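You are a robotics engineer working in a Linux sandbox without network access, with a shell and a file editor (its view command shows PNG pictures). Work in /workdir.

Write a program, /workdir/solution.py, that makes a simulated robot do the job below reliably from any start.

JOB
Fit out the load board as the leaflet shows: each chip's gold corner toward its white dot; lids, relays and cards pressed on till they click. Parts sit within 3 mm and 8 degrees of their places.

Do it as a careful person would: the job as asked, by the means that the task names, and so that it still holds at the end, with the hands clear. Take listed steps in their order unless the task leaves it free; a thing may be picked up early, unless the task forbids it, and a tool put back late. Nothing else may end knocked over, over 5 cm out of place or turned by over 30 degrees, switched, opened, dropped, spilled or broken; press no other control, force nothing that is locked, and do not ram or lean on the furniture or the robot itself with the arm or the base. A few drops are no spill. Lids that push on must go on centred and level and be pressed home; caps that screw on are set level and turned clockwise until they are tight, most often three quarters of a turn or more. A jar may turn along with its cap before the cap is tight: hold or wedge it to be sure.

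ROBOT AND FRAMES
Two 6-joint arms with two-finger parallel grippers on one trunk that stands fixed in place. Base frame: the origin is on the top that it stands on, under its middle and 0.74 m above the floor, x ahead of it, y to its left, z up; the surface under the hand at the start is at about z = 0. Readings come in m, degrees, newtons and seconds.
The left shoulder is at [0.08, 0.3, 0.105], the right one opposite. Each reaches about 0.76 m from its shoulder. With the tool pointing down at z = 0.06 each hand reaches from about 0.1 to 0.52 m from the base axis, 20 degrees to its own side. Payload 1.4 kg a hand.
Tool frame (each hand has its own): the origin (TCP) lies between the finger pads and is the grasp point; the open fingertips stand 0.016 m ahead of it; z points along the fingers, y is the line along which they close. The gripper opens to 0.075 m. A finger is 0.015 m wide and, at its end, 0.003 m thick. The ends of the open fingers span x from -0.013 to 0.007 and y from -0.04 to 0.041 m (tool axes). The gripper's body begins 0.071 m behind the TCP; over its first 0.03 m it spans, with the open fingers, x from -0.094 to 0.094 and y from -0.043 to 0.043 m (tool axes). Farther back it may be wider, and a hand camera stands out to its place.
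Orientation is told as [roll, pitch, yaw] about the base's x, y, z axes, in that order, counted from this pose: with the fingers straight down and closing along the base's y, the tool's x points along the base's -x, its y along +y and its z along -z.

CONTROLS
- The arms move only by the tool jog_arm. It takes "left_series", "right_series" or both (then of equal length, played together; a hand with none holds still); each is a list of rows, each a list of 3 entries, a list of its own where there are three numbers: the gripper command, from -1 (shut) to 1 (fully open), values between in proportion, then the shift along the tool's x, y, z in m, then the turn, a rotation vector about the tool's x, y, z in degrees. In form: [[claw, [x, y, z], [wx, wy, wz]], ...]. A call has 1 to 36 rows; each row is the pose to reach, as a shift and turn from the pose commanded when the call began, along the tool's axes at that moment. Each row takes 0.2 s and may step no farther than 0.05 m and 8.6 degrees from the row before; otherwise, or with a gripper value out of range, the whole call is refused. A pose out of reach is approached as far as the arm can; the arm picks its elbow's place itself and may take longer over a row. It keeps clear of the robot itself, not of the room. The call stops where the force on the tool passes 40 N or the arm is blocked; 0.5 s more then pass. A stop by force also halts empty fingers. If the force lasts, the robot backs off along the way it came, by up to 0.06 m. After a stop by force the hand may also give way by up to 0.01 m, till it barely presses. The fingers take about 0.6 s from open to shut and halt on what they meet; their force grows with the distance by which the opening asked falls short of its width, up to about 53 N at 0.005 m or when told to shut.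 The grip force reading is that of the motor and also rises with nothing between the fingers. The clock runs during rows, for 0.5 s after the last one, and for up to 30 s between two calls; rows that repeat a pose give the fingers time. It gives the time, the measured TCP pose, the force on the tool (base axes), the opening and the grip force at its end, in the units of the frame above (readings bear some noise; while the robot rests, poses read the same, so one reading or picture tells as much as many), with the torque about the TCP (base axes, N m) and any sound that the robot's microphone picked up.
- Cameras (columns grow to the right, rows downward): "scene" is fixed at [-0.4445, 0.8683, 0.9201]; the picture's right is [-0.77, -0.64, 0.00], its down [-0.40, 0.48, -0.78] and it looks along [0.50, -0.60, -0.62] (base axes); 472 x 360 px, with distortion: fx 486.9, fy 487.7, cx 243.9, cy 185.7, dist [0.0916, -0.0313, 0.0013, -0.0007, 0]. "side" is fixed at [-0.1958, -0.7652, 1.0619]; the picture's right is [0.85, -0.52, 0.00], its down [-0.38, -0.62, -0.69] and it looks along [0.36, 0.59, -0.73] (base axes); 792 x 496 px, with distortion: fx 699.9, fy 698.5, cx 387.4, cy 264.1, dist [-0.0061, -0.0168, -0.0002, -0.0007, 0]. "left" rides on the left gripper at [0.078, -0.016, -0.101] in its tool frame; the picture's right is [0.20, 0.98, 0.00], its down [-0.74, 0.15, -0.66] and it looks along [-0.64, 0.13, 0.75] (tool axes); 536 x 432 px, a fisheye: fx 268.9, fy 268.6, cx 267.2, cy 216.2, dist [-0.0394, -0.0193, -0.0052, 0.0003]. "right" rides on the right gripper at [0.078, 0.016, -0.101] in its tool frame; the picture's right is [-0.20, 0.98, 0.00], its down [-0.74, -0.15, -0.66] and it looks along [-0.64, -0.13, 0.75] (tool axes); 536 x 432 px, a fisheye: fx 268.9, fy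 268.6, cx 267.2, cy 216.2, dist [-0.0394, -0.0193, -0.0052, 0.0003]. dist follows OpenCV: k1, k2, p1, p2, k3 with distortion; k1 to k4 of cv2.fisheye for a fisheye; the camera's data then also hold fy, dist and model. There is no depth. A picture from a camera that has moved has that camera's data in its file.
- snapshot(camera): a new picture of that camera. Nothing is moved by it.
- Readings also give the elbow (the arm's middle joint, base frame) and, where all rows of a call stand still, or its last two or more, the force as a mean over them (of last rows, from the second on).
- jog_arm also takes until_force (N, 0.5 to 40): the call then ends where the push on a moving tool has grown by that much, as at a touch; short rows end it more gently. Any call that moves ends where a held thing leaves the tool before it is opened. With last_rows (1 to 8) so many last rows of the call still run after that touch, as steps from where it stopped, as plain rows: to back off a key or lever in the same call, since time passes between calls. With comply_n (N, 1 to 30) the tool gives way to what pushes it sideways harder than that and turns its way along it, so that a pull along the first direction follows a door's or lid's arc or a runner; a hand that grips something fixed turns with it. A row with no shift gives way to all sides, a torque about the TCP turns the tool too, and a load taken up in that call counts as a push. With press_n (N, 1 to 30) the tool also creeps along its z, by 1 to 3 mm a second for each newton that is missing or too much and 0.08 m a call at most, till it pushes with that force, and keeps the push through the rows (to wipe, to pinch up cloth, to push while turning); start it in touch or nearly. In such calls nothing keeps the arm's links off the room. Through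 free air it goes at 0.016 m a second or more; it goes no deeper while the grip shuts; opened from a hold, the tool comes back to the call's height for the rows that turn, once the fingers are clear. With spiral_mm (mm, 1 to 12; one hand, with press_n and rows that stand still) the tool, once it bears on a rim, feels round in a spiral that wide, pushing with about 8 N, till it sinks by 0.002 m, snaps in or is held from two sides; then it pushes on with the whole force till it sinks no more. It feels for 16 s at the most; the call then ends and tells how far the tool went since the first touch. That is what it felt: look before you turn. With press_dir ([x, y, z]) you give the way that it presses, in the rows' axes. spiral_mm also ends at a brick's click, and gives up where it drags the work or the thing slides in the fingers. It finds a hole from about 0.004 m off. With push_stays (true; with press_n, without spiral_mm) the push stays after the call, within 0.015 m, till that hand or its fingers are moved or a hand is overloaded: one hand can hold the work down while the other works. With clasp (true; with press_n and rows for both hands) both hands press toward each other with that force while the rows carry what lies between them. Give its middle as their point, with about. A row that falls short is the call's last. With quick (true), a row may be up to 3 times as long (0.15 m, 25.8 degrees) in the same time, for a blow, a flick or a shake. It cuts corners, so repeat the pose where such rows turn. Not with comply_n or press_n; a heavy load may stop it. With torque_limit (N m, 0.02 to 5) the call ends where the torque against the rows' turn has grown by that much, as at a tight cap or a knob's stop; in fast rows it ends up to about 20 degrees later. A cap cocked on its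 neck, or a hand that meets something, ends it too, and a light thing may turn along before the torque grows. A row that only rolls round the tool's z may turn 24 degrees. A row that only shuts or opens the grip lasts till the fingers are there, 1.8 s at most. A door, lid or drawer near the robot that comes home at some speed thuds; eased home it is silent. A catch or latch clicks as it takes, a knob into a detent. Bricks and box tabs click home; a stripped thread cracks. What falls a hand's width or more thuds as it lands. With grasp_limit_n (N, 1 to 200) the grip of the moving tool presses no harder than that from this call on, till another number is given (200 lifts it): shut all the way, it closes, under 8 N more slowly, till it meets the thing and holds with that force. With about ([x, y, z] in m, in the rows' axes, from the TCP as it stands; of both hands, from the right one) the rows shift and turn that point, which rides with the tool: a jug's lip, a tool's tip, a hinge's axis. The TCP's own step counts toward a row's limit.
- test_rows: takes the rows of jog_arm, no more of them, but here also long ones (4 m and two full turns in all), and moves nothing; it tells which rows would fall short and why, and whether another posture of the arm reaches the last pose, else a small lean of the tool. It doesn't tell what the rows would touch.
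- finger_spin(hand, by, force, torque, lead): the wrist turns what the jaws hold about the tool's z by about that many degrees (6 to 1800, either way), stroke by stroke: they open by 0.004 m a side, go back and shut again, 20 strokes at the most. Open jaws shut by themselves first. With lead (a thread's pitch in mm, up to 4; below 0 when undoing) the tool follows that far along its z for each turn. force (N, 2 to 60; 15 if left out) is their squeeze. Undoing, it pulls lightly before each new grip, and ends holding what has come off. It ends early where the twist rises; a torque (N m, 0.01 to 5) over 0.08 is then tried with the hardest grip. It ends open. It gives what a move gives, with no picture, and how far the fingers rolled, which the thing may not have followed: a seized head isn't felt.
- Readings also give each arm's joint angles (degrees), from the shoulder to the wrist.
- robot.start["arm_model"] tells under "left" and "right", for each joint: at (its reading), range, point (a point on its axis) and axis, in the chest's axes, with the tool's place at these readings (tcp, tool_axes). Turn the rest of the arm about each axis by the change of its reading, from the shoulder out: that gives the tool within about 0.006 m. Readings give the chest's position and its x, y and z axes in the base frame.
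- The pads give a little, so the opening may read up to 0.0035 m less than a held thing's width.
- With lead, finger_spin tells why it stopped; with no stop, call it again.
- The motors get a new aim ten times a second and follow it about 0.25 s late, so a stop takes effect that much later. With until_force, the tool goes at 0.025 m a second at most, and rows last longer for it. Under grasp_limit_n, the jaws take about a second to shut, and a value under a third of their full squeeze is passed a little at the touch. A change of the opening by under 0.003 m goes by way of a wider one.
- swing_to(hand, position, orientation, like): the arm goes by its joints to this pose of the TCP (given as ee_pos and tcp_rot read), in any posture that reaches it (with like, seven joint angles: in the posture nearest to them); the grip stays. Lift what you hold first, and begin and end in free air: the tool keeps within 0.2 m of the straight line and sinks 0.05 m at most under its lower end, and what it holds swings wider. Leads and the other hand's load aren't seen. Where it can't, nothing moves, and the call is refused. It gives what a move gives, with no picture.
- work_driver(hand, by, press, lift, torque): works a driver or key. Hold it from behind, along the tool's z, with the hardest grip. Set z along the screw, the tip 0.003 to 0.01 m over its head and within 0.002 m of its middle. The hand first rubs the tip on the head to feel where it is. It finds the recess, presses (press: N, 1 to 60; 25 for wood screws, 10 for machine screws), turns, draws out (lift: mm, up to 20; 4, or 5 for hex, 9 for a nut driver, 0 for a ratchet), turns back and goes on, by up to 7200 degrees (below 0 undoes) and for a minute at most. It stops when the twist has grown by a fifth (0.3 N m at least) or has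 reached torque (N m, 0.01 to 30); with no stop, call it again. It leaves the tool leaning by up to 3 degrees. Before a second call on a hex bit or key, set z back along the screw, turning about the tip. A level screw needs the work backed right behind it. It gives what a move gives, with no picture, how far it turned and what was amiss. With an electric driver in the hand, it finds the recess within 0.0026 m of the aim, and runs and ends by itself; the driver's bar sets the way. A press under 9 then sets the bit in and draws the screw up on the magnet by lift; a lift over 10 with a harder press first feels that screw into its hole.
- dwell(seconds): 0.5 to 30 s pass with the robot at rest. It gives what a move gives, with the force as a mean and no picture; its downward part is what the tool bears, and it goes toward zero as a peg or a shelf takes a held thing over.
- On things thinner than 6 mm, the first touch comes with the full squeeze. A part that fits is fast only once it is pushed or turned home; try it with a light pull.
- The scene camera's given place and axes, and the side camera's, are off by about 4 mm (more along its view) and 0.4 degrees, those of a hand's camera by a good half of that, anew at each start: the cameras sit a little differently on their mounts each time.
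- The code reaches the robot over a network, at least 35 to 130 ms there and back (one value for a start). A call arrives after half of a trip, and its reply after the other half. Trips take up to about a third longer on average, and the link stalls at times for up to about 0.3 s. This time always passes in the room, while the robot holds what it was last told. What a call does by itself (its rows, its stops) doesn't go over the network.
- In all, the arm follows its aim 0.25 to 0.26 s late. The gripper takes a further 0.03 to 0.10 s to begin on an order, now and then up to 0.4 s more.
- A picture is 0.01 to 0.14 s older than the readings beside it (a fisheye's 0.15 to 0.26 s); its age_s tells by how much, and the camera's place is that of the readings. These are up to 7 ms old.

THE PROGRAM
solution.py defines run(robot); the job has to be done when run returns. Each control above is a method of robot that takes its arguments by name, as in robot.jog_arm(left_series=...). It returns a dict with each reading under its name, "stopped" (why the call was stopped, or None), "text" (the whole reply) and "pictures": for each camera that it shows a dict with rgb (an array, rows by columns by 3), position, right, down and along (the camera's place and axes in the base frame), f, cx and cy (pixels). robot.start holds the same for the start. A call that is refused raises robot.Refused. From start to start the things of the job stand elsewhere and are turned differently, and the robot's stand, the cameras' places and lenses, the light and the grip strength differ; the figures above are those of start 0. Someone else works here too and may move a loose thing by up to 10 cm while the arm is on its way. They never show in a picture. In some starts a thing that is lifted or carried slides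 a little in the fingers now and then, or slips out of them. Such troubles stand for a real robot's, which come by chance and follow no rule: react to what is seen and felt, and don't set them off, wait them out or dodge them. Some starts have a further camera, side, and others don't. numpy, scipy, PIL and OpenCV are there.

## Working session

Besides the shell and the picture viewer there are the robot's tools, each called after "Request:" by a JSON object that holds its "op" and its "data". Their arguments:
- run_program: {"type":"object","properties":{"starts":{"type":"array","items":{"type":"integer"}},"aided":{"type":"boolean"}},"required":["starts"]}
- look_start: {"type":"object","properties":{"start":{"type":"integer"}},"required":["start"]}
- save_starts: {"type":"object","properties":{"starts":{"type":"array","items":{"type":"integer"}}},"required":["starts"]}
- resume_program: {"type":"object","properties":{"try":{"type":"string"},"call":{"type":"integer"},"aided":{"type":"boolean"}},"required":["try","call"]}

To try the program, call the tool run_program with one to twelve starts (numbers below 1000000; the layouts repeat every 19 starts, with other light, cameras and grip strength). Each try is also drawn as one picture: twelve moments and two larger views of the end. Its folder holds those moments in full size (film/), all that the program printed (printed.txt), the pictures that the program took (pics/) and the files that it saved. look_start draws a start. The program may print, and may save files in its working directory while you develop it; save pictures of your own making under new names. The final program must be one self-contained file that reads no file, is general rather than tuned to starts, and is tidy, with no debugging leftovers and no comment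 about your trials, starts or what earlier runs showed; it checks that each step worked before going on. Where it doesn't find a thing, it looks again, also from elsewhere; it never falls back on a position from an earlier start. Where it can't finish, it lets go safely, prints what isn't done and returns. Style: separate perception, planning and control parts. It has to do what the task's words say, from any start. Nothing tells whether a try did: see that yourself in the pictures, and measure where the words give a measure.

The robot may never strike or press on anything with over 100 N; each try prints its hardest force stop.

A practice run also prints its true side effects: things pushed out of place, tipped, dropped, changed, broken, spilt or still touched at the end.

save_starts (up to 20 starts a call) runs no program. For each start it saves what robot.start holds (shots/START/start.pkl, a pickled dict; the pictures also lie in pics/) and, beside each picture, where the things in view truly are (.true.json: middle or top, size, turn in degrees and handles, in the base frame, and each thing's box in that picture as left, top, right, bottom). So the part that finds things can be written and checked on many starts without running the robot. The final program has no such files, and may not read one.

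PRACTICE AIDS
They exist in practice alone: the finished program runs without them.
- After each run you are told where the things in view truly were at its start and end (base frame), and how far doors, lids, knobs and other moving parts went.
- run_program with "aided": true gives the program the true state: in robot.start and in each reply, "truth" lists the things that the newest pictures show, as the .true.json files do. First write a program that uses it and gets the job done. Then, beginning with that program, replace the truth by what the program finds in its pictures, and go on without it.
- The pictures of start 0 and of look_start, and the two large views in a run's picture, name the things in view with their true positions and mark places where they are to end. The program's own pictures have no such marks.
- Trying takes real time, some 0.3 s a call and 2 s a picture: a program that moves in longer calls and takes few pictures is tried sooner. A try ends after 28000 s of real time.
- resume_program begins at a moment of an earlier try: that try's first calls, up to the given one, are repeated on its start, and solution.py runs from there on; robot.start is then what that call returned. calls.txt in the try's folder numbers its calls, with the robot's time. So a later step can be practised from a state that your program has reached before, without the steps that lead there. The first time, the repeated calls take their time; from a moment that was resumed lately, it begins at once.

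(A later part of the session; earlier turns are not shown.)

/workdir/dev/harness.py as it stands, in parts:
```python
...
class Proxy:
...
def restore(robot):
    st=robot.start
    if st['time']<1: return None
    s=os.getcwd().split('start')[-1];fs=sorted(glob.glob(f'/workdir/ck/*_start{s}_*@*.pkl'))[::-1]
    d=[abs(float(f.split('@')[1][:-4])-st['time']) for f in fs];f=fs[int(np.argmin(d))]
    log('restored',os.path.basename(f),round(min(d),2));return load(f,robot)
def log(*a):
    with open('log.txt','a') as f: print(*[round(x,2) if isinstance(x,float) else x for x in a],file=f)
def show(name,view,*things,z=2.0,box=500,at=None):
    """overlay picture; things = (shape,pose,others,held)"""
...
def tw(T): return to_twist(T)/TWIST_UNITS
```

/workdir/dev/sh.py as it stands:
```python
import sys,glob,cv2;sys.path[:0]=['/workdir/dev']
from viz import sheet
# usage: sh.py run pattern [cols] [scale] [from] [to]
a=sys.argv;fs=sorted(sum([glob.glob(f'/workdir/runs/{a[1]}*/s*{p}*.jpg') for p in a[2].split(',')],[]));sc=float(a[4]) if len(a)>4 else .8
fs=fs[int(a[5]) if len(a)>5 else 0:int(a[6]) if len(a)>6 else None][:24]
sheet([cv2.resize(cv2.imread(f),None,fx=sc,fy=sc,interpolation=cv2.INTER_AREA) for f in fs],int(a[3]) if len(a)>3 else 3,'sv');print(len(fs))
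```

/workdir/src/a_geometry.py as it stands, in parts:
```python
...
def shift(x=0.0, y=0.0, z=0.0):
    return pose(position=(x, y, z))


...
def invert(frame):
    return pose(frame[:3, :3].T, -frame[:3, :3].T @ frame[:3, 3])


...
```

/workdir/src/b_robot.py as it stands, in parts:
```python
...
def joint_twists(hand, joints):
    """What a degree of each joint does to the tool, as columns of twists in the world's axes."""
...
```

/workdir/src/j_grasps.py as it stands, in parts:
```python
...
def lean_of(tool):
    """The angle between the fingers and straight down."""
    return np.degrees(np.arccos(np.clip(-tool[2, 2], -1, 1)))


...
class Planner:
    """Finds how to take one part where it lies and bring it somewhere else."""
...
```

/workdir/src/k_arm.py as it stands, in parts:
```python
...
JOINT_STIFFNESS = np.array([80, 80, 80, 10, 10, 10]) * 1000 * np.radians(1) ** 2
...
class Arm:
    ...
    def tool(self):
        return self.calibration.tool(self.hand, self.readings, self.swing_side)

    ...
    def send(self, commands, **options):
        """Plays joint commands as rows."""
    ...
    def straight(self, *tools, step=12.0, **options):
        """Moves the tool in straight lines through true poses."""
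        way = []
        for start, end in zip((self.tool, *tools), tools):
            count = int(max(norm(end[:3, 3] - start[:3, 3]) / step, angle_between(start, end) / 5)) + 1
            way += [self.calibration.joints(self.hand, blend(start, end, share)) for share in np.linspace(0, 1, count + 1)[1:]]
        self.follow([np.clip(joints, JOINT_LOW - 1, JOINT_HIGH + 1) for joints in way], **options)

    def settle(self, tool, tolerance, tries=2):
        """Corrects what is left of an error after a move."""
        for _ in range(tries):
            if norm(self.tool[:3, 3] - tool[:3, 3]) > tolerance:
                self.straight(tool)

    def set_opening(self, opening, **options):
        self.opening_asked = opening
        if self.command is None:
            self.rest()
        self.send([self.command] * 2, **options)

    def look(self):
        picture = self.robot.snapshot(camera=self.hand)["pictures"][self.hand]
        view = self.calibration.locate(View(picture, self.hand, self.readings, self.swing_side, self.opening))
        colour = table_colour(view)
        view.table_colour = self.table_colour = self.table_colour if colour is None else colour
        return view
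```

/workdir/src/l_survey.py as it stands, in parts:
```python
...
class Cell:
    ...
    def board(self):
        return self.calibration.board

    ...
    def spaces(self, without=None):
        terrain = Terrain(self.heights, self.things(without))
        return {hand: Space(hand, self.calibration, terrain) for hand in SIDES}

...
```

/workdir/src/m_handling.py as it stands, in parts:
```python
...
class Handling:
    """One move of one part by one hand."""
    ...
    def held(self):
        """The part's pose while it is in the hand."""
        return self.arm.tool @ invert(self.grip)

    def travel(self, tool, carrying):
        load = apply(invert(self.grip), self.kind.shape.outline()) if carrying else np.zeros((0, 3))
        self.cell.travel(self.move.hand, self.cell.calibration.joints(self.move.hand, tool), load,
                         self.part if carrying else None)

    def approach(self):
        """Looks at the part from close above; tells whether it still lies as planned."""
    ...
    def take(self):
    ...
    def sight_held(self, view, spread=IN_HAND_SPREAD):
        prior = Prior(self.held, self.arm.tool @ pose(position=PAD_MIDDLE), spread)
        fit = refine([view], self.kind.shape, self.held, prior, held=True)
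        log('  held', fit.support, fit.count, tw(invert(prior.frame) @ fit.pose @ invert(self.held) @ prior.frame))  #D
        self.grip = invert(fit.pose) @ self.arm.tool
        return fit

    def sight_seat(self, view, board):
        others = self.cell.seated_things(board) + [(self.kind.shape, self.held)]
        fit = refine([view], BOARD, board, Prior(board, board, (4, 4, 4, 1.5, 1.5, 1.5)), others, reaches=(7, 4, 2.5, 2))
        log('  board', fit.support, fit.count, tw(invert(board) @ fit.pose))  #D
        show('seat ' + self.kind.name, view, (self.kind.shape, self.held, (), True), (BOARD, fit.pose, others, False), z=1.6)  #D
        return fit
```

```bash
cd /workdir; python - <<'E'
s=open('src/k_arm.py').read()
s=s.replace('''    def set_opening(self''','''    def push(self, tool, point, *forces):
        """Commands the soft joints beyond a pose by so much that the tool pushes with these forces at a point."""
        joints = self.calibration.joints(self.hand, tool)
        twists = joint_twists(self.hand, joints)
        commands = [joints + np.r_[force, np.cross(point, force)] @ twists / JOINT_STIFFNESS for force in forces]
        self.send(commands + commands[-1:])

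    def set_opening(self''')
open('src/k_arm.py','w').write(s)
E
cat > solution.py <<'E'
import sys;sys.path[:0]=['/workdir/dev']
from harness import *
def plan(cell,step):
    best=None
    for p in [p for p in cell.loose if p.kind is step.kind]:
        sp={h:x for h,x in cell.spaces(p).items() if h in cell.hands}
        m,fin=Planner(sp,p.kind).plan(p.pose,cell.board@step.seat,[])
        if m and (best is None or m.cost<best[1].cost): best=p,m
    return best
def txt(a): return [l for l in a.reply['text'].split('\n') if not l.startswith(('left_','right_','chest','time')) and 'joints allow' not in l]
def run(robot):
    robot=Proxy(robot);s=restore(robot);cell=s.cell
    for n,step in enumerate(STEPS[10:14]):
        p,m=plan(cell,step);log(step.name,m.hand,m.cost,lean_of(m.goal@m.grip.frame));H=Handling(cell,p,m);a=H.arm;H.approach();H.take()
        seat=invert(cell.board)@m.goal;board=cell.board;up=step.kind.entry-step.seat[2,3]
        H.travel(shift(z=up+12)@board@seat@H.grip,True)
        rel=lambda:tw(invert(board@step.seat)@H.held@invert(seat)@step.seat)
        at=lambda z,x=0,y=0:board@shift(x,y,z)@seat@H.grip
        F=lambda:a.reply[m.hand+'_wrist_force']
        for k,dz in enumerate((3,3)):
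            v=a.look();H.sight_held(v);board=H.sight_seat(v,board).pose
            a.straight(at(up+dz));a.settle(at(up+dz),.5,3);log('  now',rel())
        for i,(x,y) in enumerate([(0,0),(1,0),(-1,0),(0,1),(0,-1),(1.6,1.2),(-1.5,1.5),(1.5,-1.5)]):
            a.straight(at(up+2,x,y));a.settle(at(up+2,x,y),.5,2);r0=rel();a.straight(at(up-6,x,y),free=False);log('  peck',r0[:3],rel(),F())
            if i>4 and rel()[2]>up-2:
                t0=a.reply['time']
                if (i+n)%2:
                    a.straight(*[at(up-8,r*cos(q),r*sin(q)) for q,r in zip(np.arange(0,721,45),[1,2,3,3,3,3,3,3,3,4,4,4,4,4,3,2,0])],free=False);log('   wiggle',rel(),F(),a.reply['time']-t0)
                else:
                    d=a.tool[:3,:3].T@[0,0,-1];a.send([a.command]*2,press_n=5,spiral_mm=3,press_dir=d.tolist());log('   spiral',rel(),a.reply['time']-t0,F(),txt(a));a.command=None
            if 'heard' in a.sounds and 0: pass
            if i<7: a.straight(shift(z=up+2-rel()[2])@a.tool)
        a.straight(at(-3),free=False);log('  in',rel(),F(),txt(a));t=a.tool
        for f in(5,8,11,14,17,20):
            a.push(t,H.held[:3,3],(0,0,-f));log('  f',f,rel(),F(),txt(a))
            if 'snap' in a.reply['text']: break
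        a.push(t,H.held[:3,3],(0,0,0));log('  eased',rel());a.set_opening(m.grip.hold.width+6);a.straight(shift(z=up+22)@a.tool)
        cell.loose.remove(p);cell.seated[step.name]=step
        v=a.look();show('done',v,(step.kind.shape,board@seat,(),False));log([(t['centre'],t['yaw'],t['tilt'],t.get('foot_top_z')) for t in robot.truth if step.kind.name in t['name']])
E
```

```text
(no output)
```

Request:
{"op": "resume_program", "data": {"try": "014_start1", "call": 54, "aided": true}}

```text
start 1: the program ran to its end; ended at 471 s after 263 calls; force stops 0; side effects: none; picture: runs/021_start1/film.png
truly, at the start (base frame, m): contact block middle [0.285, 0.311, 0.009], turned 99.0 degrees; chip nest middle [0.142, 0.125, 0.007], turned -151.0 degrees; set-up chip middle [0.297, -0.258, 0.025], turned -90.0 degrees; heat sink middle [0.392, -0.121, 0.014], turned -3.0 degrees; contact block middle [0.187, 0.321, 0.009], turned 45.0 degrees; chip nest middle [0.39, 0.371, 0.007], turned 82.0 degrees; set-up chip middle [0.297, -0.306, 0.025], turned 0.0 degrees; heat sink middle [0.161, -0.345, 0.014], turned 141.0 degrees; socket lid middle [0.412, 0.022, 0.005], turned -71.0 degrees; socket lid middle [0.305, 0.207, 0.005], turned 162.0 degrees; orange relay middle [0.538, -0.315, 0.015], turned 60.0 degrees; white relay middle [0.181, -0.27, 0.015], turned -87.0 degrees; orange relay middle [0.089, -0.112, 0.015], turned -18.0 degrees; orange relay middle [0.262, -0.403, 0.015], turned 134.0 degrees; red plug-in card middle [0.352, -0.412, 0.004], turned -17.0 degrees; yellow plug-in card middle [0.149, -0.114, 0.004], turned 75.0 degrees
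truly, at the end (base frame, m): contact block middle [0.285, 0.311, 0.009], turned 99.0 degrees; chip nest middle [0.142, 0.125, 0.007], turned -151.0 degrees; set-up chip middle [0.297, -0.258, 0.025], turned -90.0 degrees; heat sink middle [0.392, -0.121, 0.014], turned -3.0 degrees; contact block middle [0.187, 0.321, 0.009], turned 45.0 degrees; chip nest middle [0.39, 0.371, 0.007], turned 82.0 degrees; set-up chip middle [0.297, -0.306, 0.025], turned 0.0 degrees; heat sink middle [0.161, -0.345, 0.014], turned 141.0 degrees; socket lid middle [0.412, 0.022, 0.005], turned -71.0 degrees; socket lid middle [0.305, 0.207, 0.005], turned 162.0 degrees; orange relay middle [0.331, -0.082, 0.03], turned 90.0 degrees; white relay middle [0.33, -0.006, 0.03], turned -90.0 degrees; orange relay middle [0.33, 0.032, 0.03], turned 90.0 degrees; orange relay middle [0.311, -0.032, 0.024], turned 93.0 degrees; red plug-in card middle [0.352, -0.412, 0.004], turned -17.0 degrees; yellow plug-in card middle [0.149, -0.114, 0.004], turned 75.0 degrees
```

```bash
cd /workdir; grep -v -e '^ down' -e '^ lifted' -e '^ settled' runs/021_start1/log.txt | cut -c1-300;python dev/sh.py 021 '' 4 .6
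```

```text
restored 014_start1_survey@117.5.pkl 0.5
orange relay in K1 left 0.36 0.0
 approach 2.15 [ 1.64  0.08  0.05 -0.08 -0.66 -1.15]
 closed 15.3 [ 0.98  0.34 -0.77  0.02  0.22 -0.01]
  held 0.82 44 [ 0.58  0.1  -0.68  0.01  1.7   0.03]
  board 0.88 773 [-0.26  0.24 -0.14  0.11  0.19 -0.09]
  now [-0.03 -0.16 11.26 -0.05 -0.3  -0.21]
  held 0.81 51 [ 0.22 -0.1  -0.31  0.14  0.32 -0.1 ]
  board 0.87 759 [-0.8  -0.41  0.34 -0.07 -0.12 -0.12]
  now [-0.06 -0.14 11.09  0.14  0.16 -0.11]
  peck [-0.17  0.01 10.21] [ 0.79 -1.22  6.55 -0.45 -0.16  0.07] [2.7, -2.9, 5.6]
  peck [ 1.65 -0.03  8.83] [0.5  0.44 5.23 0.13 0.06 0.09] [1.8, -1.8, 3.7]
  peck [-1.32 -0.41 10.  ] [ 0.61 -1.55  6.78 -0.25 -0.45  0.01] [1.8, -1.5, 5.5]
  peck [ 0.5   0.71 10.32] [ 0.42  0.56  5.27 -0.05 -0.24 -0.2 ] [2.2, -2.6, 4.8]
  peck [-0.67 -0.41  8.87] [ 0.74 -1.08  6.63  0.03 -0.15  0.25] [3.0, -4.1, 5.7]
  peck [ 1.86  1.35 10.52] [ 2.99 -0.81  7.11 -0.13 -0.44 -0.29] [0.9, -1.8, 3.7]
   wiggle [ 3.48  0.42  7.03 -0.12 -1.34 -0.14] [1.7, -2.5, 3.8] 4.2
  peck [-1.72  0.51  9.  ] [ 0.04  0.25  6.   -0.04 -0.54 -0.28] [2.4, -1.5, 4.4]
   spiral [-0.1   0.31  0.38  0.01 -1.63 -1.53] 17.0 [-0.6, 2.0, 6.0] ['the left tool went since the first touch: [-0.0004, 0.0001, -0.0041]']
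  peck [-0.48  1.08  3.03] [0.13 0.14 2.6  0.33 0.26 0.09] [3.7, -2.8, 1.1]
  in [-0.07  0.16  2.28 -0.15 -0.25  0.  ] [3.3, -2.0, 1.7] []
  f 5 [-0.29  0.11  1.45 -0.16 -0.05  0.02] [-1.3, 2.5, 4.3] []
  f 8 [-0.41  0.1   1.15 -0.16 -0.05  0.04] [-1.0, 0.7, 7.3] []
  f 11 [-0.6   0.1  -0.96 -0.07  0.05  0.06] [1.0, 0.2, 10.0] ['heard: snap']
  eased [ 0.11  0.22  0.57 -0.06 -0.15 -0.04]
[([0.538, -0.315, 0.015], 60.0, 0, [0.0, 0.03]), ([0.33, 0.032, 0.03], 90.0, 2, [0.014, 0.045]), ([0.262, -0.403, 0.015], 134.0, 0, [0.0, 0.03])]
white relay in K2 right 0.36 0.0
 approach 2.19 [-0.28  0.02  0.48  0.32  0.02 -0.05]
 closed 15.1 [-0.35 -0.26 -0.66  0.43 -0.27 -0.27]
  held 0.78 63 [-0.04 -0.12  0.45 -0.13  1.76 -0.11]
  board 0.9 694 [-0.33  0.24  0.46 -0.17  0.17  0.04]
  now [-1.63 -1.22  9.75 -0.13  0.45 -0.13]
  held 0.79 63 [-0.   -0.03 -0.06 -0.14  0.28 -0.01]
  board 0.9 673 [-0.06 -0.01 -0.12  0.03  0.11  0.01]
  now [ 0.02 -0.16  9.93 -0.05  0.09  0.15]
  peck [-0.13 -0.21  9.92] [ 0.1  -0.45  6.13 -0.05  0.09 -0.04] [-0.2, 0.7, 3.6]
  peck [ 0.6  -0.97  8.94] [ 0.18 -0.33  6.72 -0.14  0.18 -0.21] [-0.5, 0.9, 2.8]
  peck [-0.31  0.23 10.53] [-0.5   0.5   6.25  0.14 -0.51  0.35] [0.5, -0.8, 3.4]
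  peck [-0.89  1.    9.81] [ 0.78  1.66  7.42  0.15 -0.12 -0.15] [2.9, 4.8, 7.6]
  peck [ 0.32 -1.73  8.75] [ 0.22 -0.86  5.55  0.05 -0.12 -0.13] [0.6, 1.3, 4.0]
  peck [-0.19  0.29  9.12] [ 0.59 -0.08  6.63 -0.15  0.09 -0.04] [-2.2, -1.0, 2.4]
   spiral [ 0.63 -0.64  1.66  0.14 -0.21  0.47] 17.1 [-0.4, 0.8, 7.9] ['the right tool went since the first touch: [-0.0001, -0.0006, -0.0042]']
  peck [-1.19 -0.59  3.42] [-0.76  0.44  3.34 -0.15 -0.31 -0.04] [3.6, 1.7, -0.1]
  peck [-0.22 -1.45  3.82] [ 0.53 -0.74  3.04  0.35  0.08 -0.01] [1.2, 2.1, 0.7]
  in [-0.03 -0.04  2.48  0.15 -0.81 -0.06] [2.9, 2.9, 5.0] []
  f 5 [-0.21  0.06  2.17  0.15 -0.72 -0.07] [1.6, 1.3, 5.1] []
  f 8 [-0.6   0.01  1.66  0.15 -0.62 -0.08] [1.2, 1.9, 8.6] []
  f 11 [-0.9   0.19 -0.24  0.25 -0.62 -0.05] [-0.4, -0.8, 9.8] ['heard: snap']
  eased [-0.02 -0.34  1.19  0.15 -0.91 -0.1 ]
[([0.33, -0.006, 0.03], -90.0, 2, [0.014, 0.045])]
orange relay in K3 right 0.36 0.0
 approach 2.41 [-0.01  0.42  0.73  0.26 -0.92  0.39]
 closed 20.0 [ 0.27  0.01  0.49 -0.45  0.04 -0.09]
  held 0.91 44 [ 0.04  0.08  0.12 -0.04 -0.9   0.04]
  board 0.92 1004 [ 0.01 -0.18  0.29  0.04  0.15 -0.03]
  now [ 1.   -0.3  10.95 -0.09 -0.17 -0.06]
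  held 0.92 44 [-0.    0.03 -0.03 -0.03 -0.08  0.04]
  board 0.92 970 [-0.33 -0.27  0.33  0.09 -0.01  0.04]
  now [-0.74 -0.43 10.05 -0.06  0.05  0.12]
  peck [-0.07  0.18 10.15] [-0.36  0.58  5.34  0.15 -0.06 -0.21] [0.8, -0.9, 4.5]
  peck [1.87 0.39 9.25] [ 1.82  0.57  8.05  0.05 -0.05 -0.21] [4.3, 2.9, 6.0]
  peck [-2.4  -0.98  8.95] [-0.38  0.76  6.25  0.24 -0.25  0.05] [2.7, 0.8, 5.6]
  peck [-0.02  1.12 10.23] [-0.25  0.74  6.34  0.04 -0.05  0.11] [0.8, 0.4, 3.9]
  peck [-0.72 -2.    9.96] [-0.32  0.43  6.33  0.44  0.05  0.08] [3.5, 2.0, 5.6]
  peck [2.09 1.47 9.44] [ 2.38  2.19  7.93  0.24 -0.15  0.14] [2.5, 1.4, 5.7]
   wiggle [ 1.46  2.09  8.15  0.93 -0.85  0.02] [-0.1, -0.7, 2.0] 4.2
  peck [-1.57  1.09  9.93] [-0.46  1.35  5.85  0.04 -0.25  0.01] [2.0, 0.1, 4.8]
  peck [ 0.67 -1.96  9.36] [ 1.75 -1.28  7.88  0.14 -0.14  0.09] [2.7, 2.2, 6.5]
   wiggle [ 1.38 -0.71  8.39  0.54 -0.65 -0.12] [0.3, -0.1, 2.6] 4.2
  in [ 1.33 -0.52  7.69  0.54 -0.75 -0.02] [1.0, -1.1, 7.5] []
  f 5 [ 1.52 -1.21  8.    0.44 -0.75 -0.03] [-2.1, -0.4, 4.2] []
  f 8 [ 1.84 -1.45  7.52  0.34 -0.85 -0.09] [1.3, -0.8, 8.7] []
  f 11 [ 2.06 -1.44  6.91  0.24 -0.75 -0.04] [-2.4, -3.1, 8.7] []
  f 14 [ 2.17 -1.62  6.62  0.14 -0.74 -0.03] [-0.1, -0.6, 12.2] []
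  f 17 [ 2.24 -1.5   6.22  0.14 -0.75 -0.12] [2.0, 1.6, 17.0] []
  f 20 [ 2.26 -1.77  5.83  0.14 -0.85 -0.11] [1.3, 0.6, 20.0] []
  eased [ 1.32 -0.91  8.59  0.64 -0.75 -0.04]
[([0.538, -0.315, 0.015], 60.0, 0, [0.0, 0.03]), ([0.33, 0.032, 0.03], 90.0, 1, [0.015, 0.045]), ([0.311, -0.032, 0.024], 93.0, 102, [0.013, 0.035])]
orange relay in K4 right 0.76 15.0
 approach 2.55 [-1.89  0.    0.36  0.44  1.41 -1.59]
 closed 20.1 [ 3.15 -0.27  0.92  0.39  0.66 -0.35]
  held 0.82 44 [ 0.25 -0.24  0.01  0.22 -1.16 -0.08]
  board 0.9 745 [ 0.25 -0.53  0.1   0.06  0.05  0.04]
  now [-0.17  0.16 10.78  0.03 -0.07  0.14]
  held 0.76 43 [ 0.14  0.   -0.17  0.02 -0.14 -0.02]
  board 0.89 715 [-0.51  0.58  0.69  0.06 -0.03  0.05]
  now [ 0.74 -0.04 10.98 -0.15 -0.18 -0.05]
  peck [ 0.56  0.05 10.27] [ 0.91  0.57  5.58  0.14 -0.29 -0.04] [1.8, 1.0, 4.8]
  peck [ 0.87 -0.33  9.75] [ 1.    0.4   5.96  0.23 -0.09  0.03] [0.1, 1.1, 3.7]
  peck [-2.06 -0.85 10.65] [-1.12 -0.34  6.58  0.05 -0.2  -0.29] [1.8, 1.5, 6.1]
  peck [ 0.44  0.74 10.06] [ 1.42  2.11  6.76  0.33 -0.29 -0.02] [3.3, 1.4, 6.5]
  peck [ 0.02 -0.06  9.65] [ 1.2  -0.55  5.22  0.23 -0.49 -0.04] [1.3, 0.3, 4.5]
  peck [1.31 0.74 8.54] [ 1.09  0.19  5.55 -0.25  0.12 -0.02] [1.2, -0.1, 4.0]
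  peck [-1.42  1.21  9.76] [-0.3   1.92  6.63  0.14  0.01 -0.07] [0.5, 1.6, 5.1]
   wiggle [-0.11  2.99  6.37  1.   -0.7   0.14] [-1.7, -0.5, 4.5] 4.2
  peck [ 0.97 -2.04 10.04] [ 1.42 -1.13  4.99 -0.16 -0.08  0.18] [1.4, 1.3, 5.2]
  in [ 0.63  0.15  3.47  0.04 -0.08  0.33] [1.7, 0.9, 8.0] []
  f 5 [ 0.55 -0.32  3.38 -0.06 -0.08  0.4 ] [-0.7, -0.8, 5.0] []
  f 8 [ 0.53 -0.53  3.09 -0.16 -0.08  0.28] [0.4, -1.0, 7.0] []
  f 11 [ 0.37 -0.84  2.08 -0.25  0.02  0.4 ] [-1.9, -1.3, 9.0] []
  f 14 [ 0.09 -1.05 -1.23 -0.44  0.32  0.3 ] [1.6, 2.1, 11.9] ['heard: snap']
  eased [ 0.74 -0.37  0.27 -0.25  0.12  0.3 ]
[([0.331, -0.082, 0.03], 90.0, 3, [0.015, 0.045]), ([0.33, 0.032, 0.03], 90.0, 1, [0.015, 0.045]), ([0.311, -0.032, 0.024], 93.0, 102, [0.013, 0.035])]
16
```

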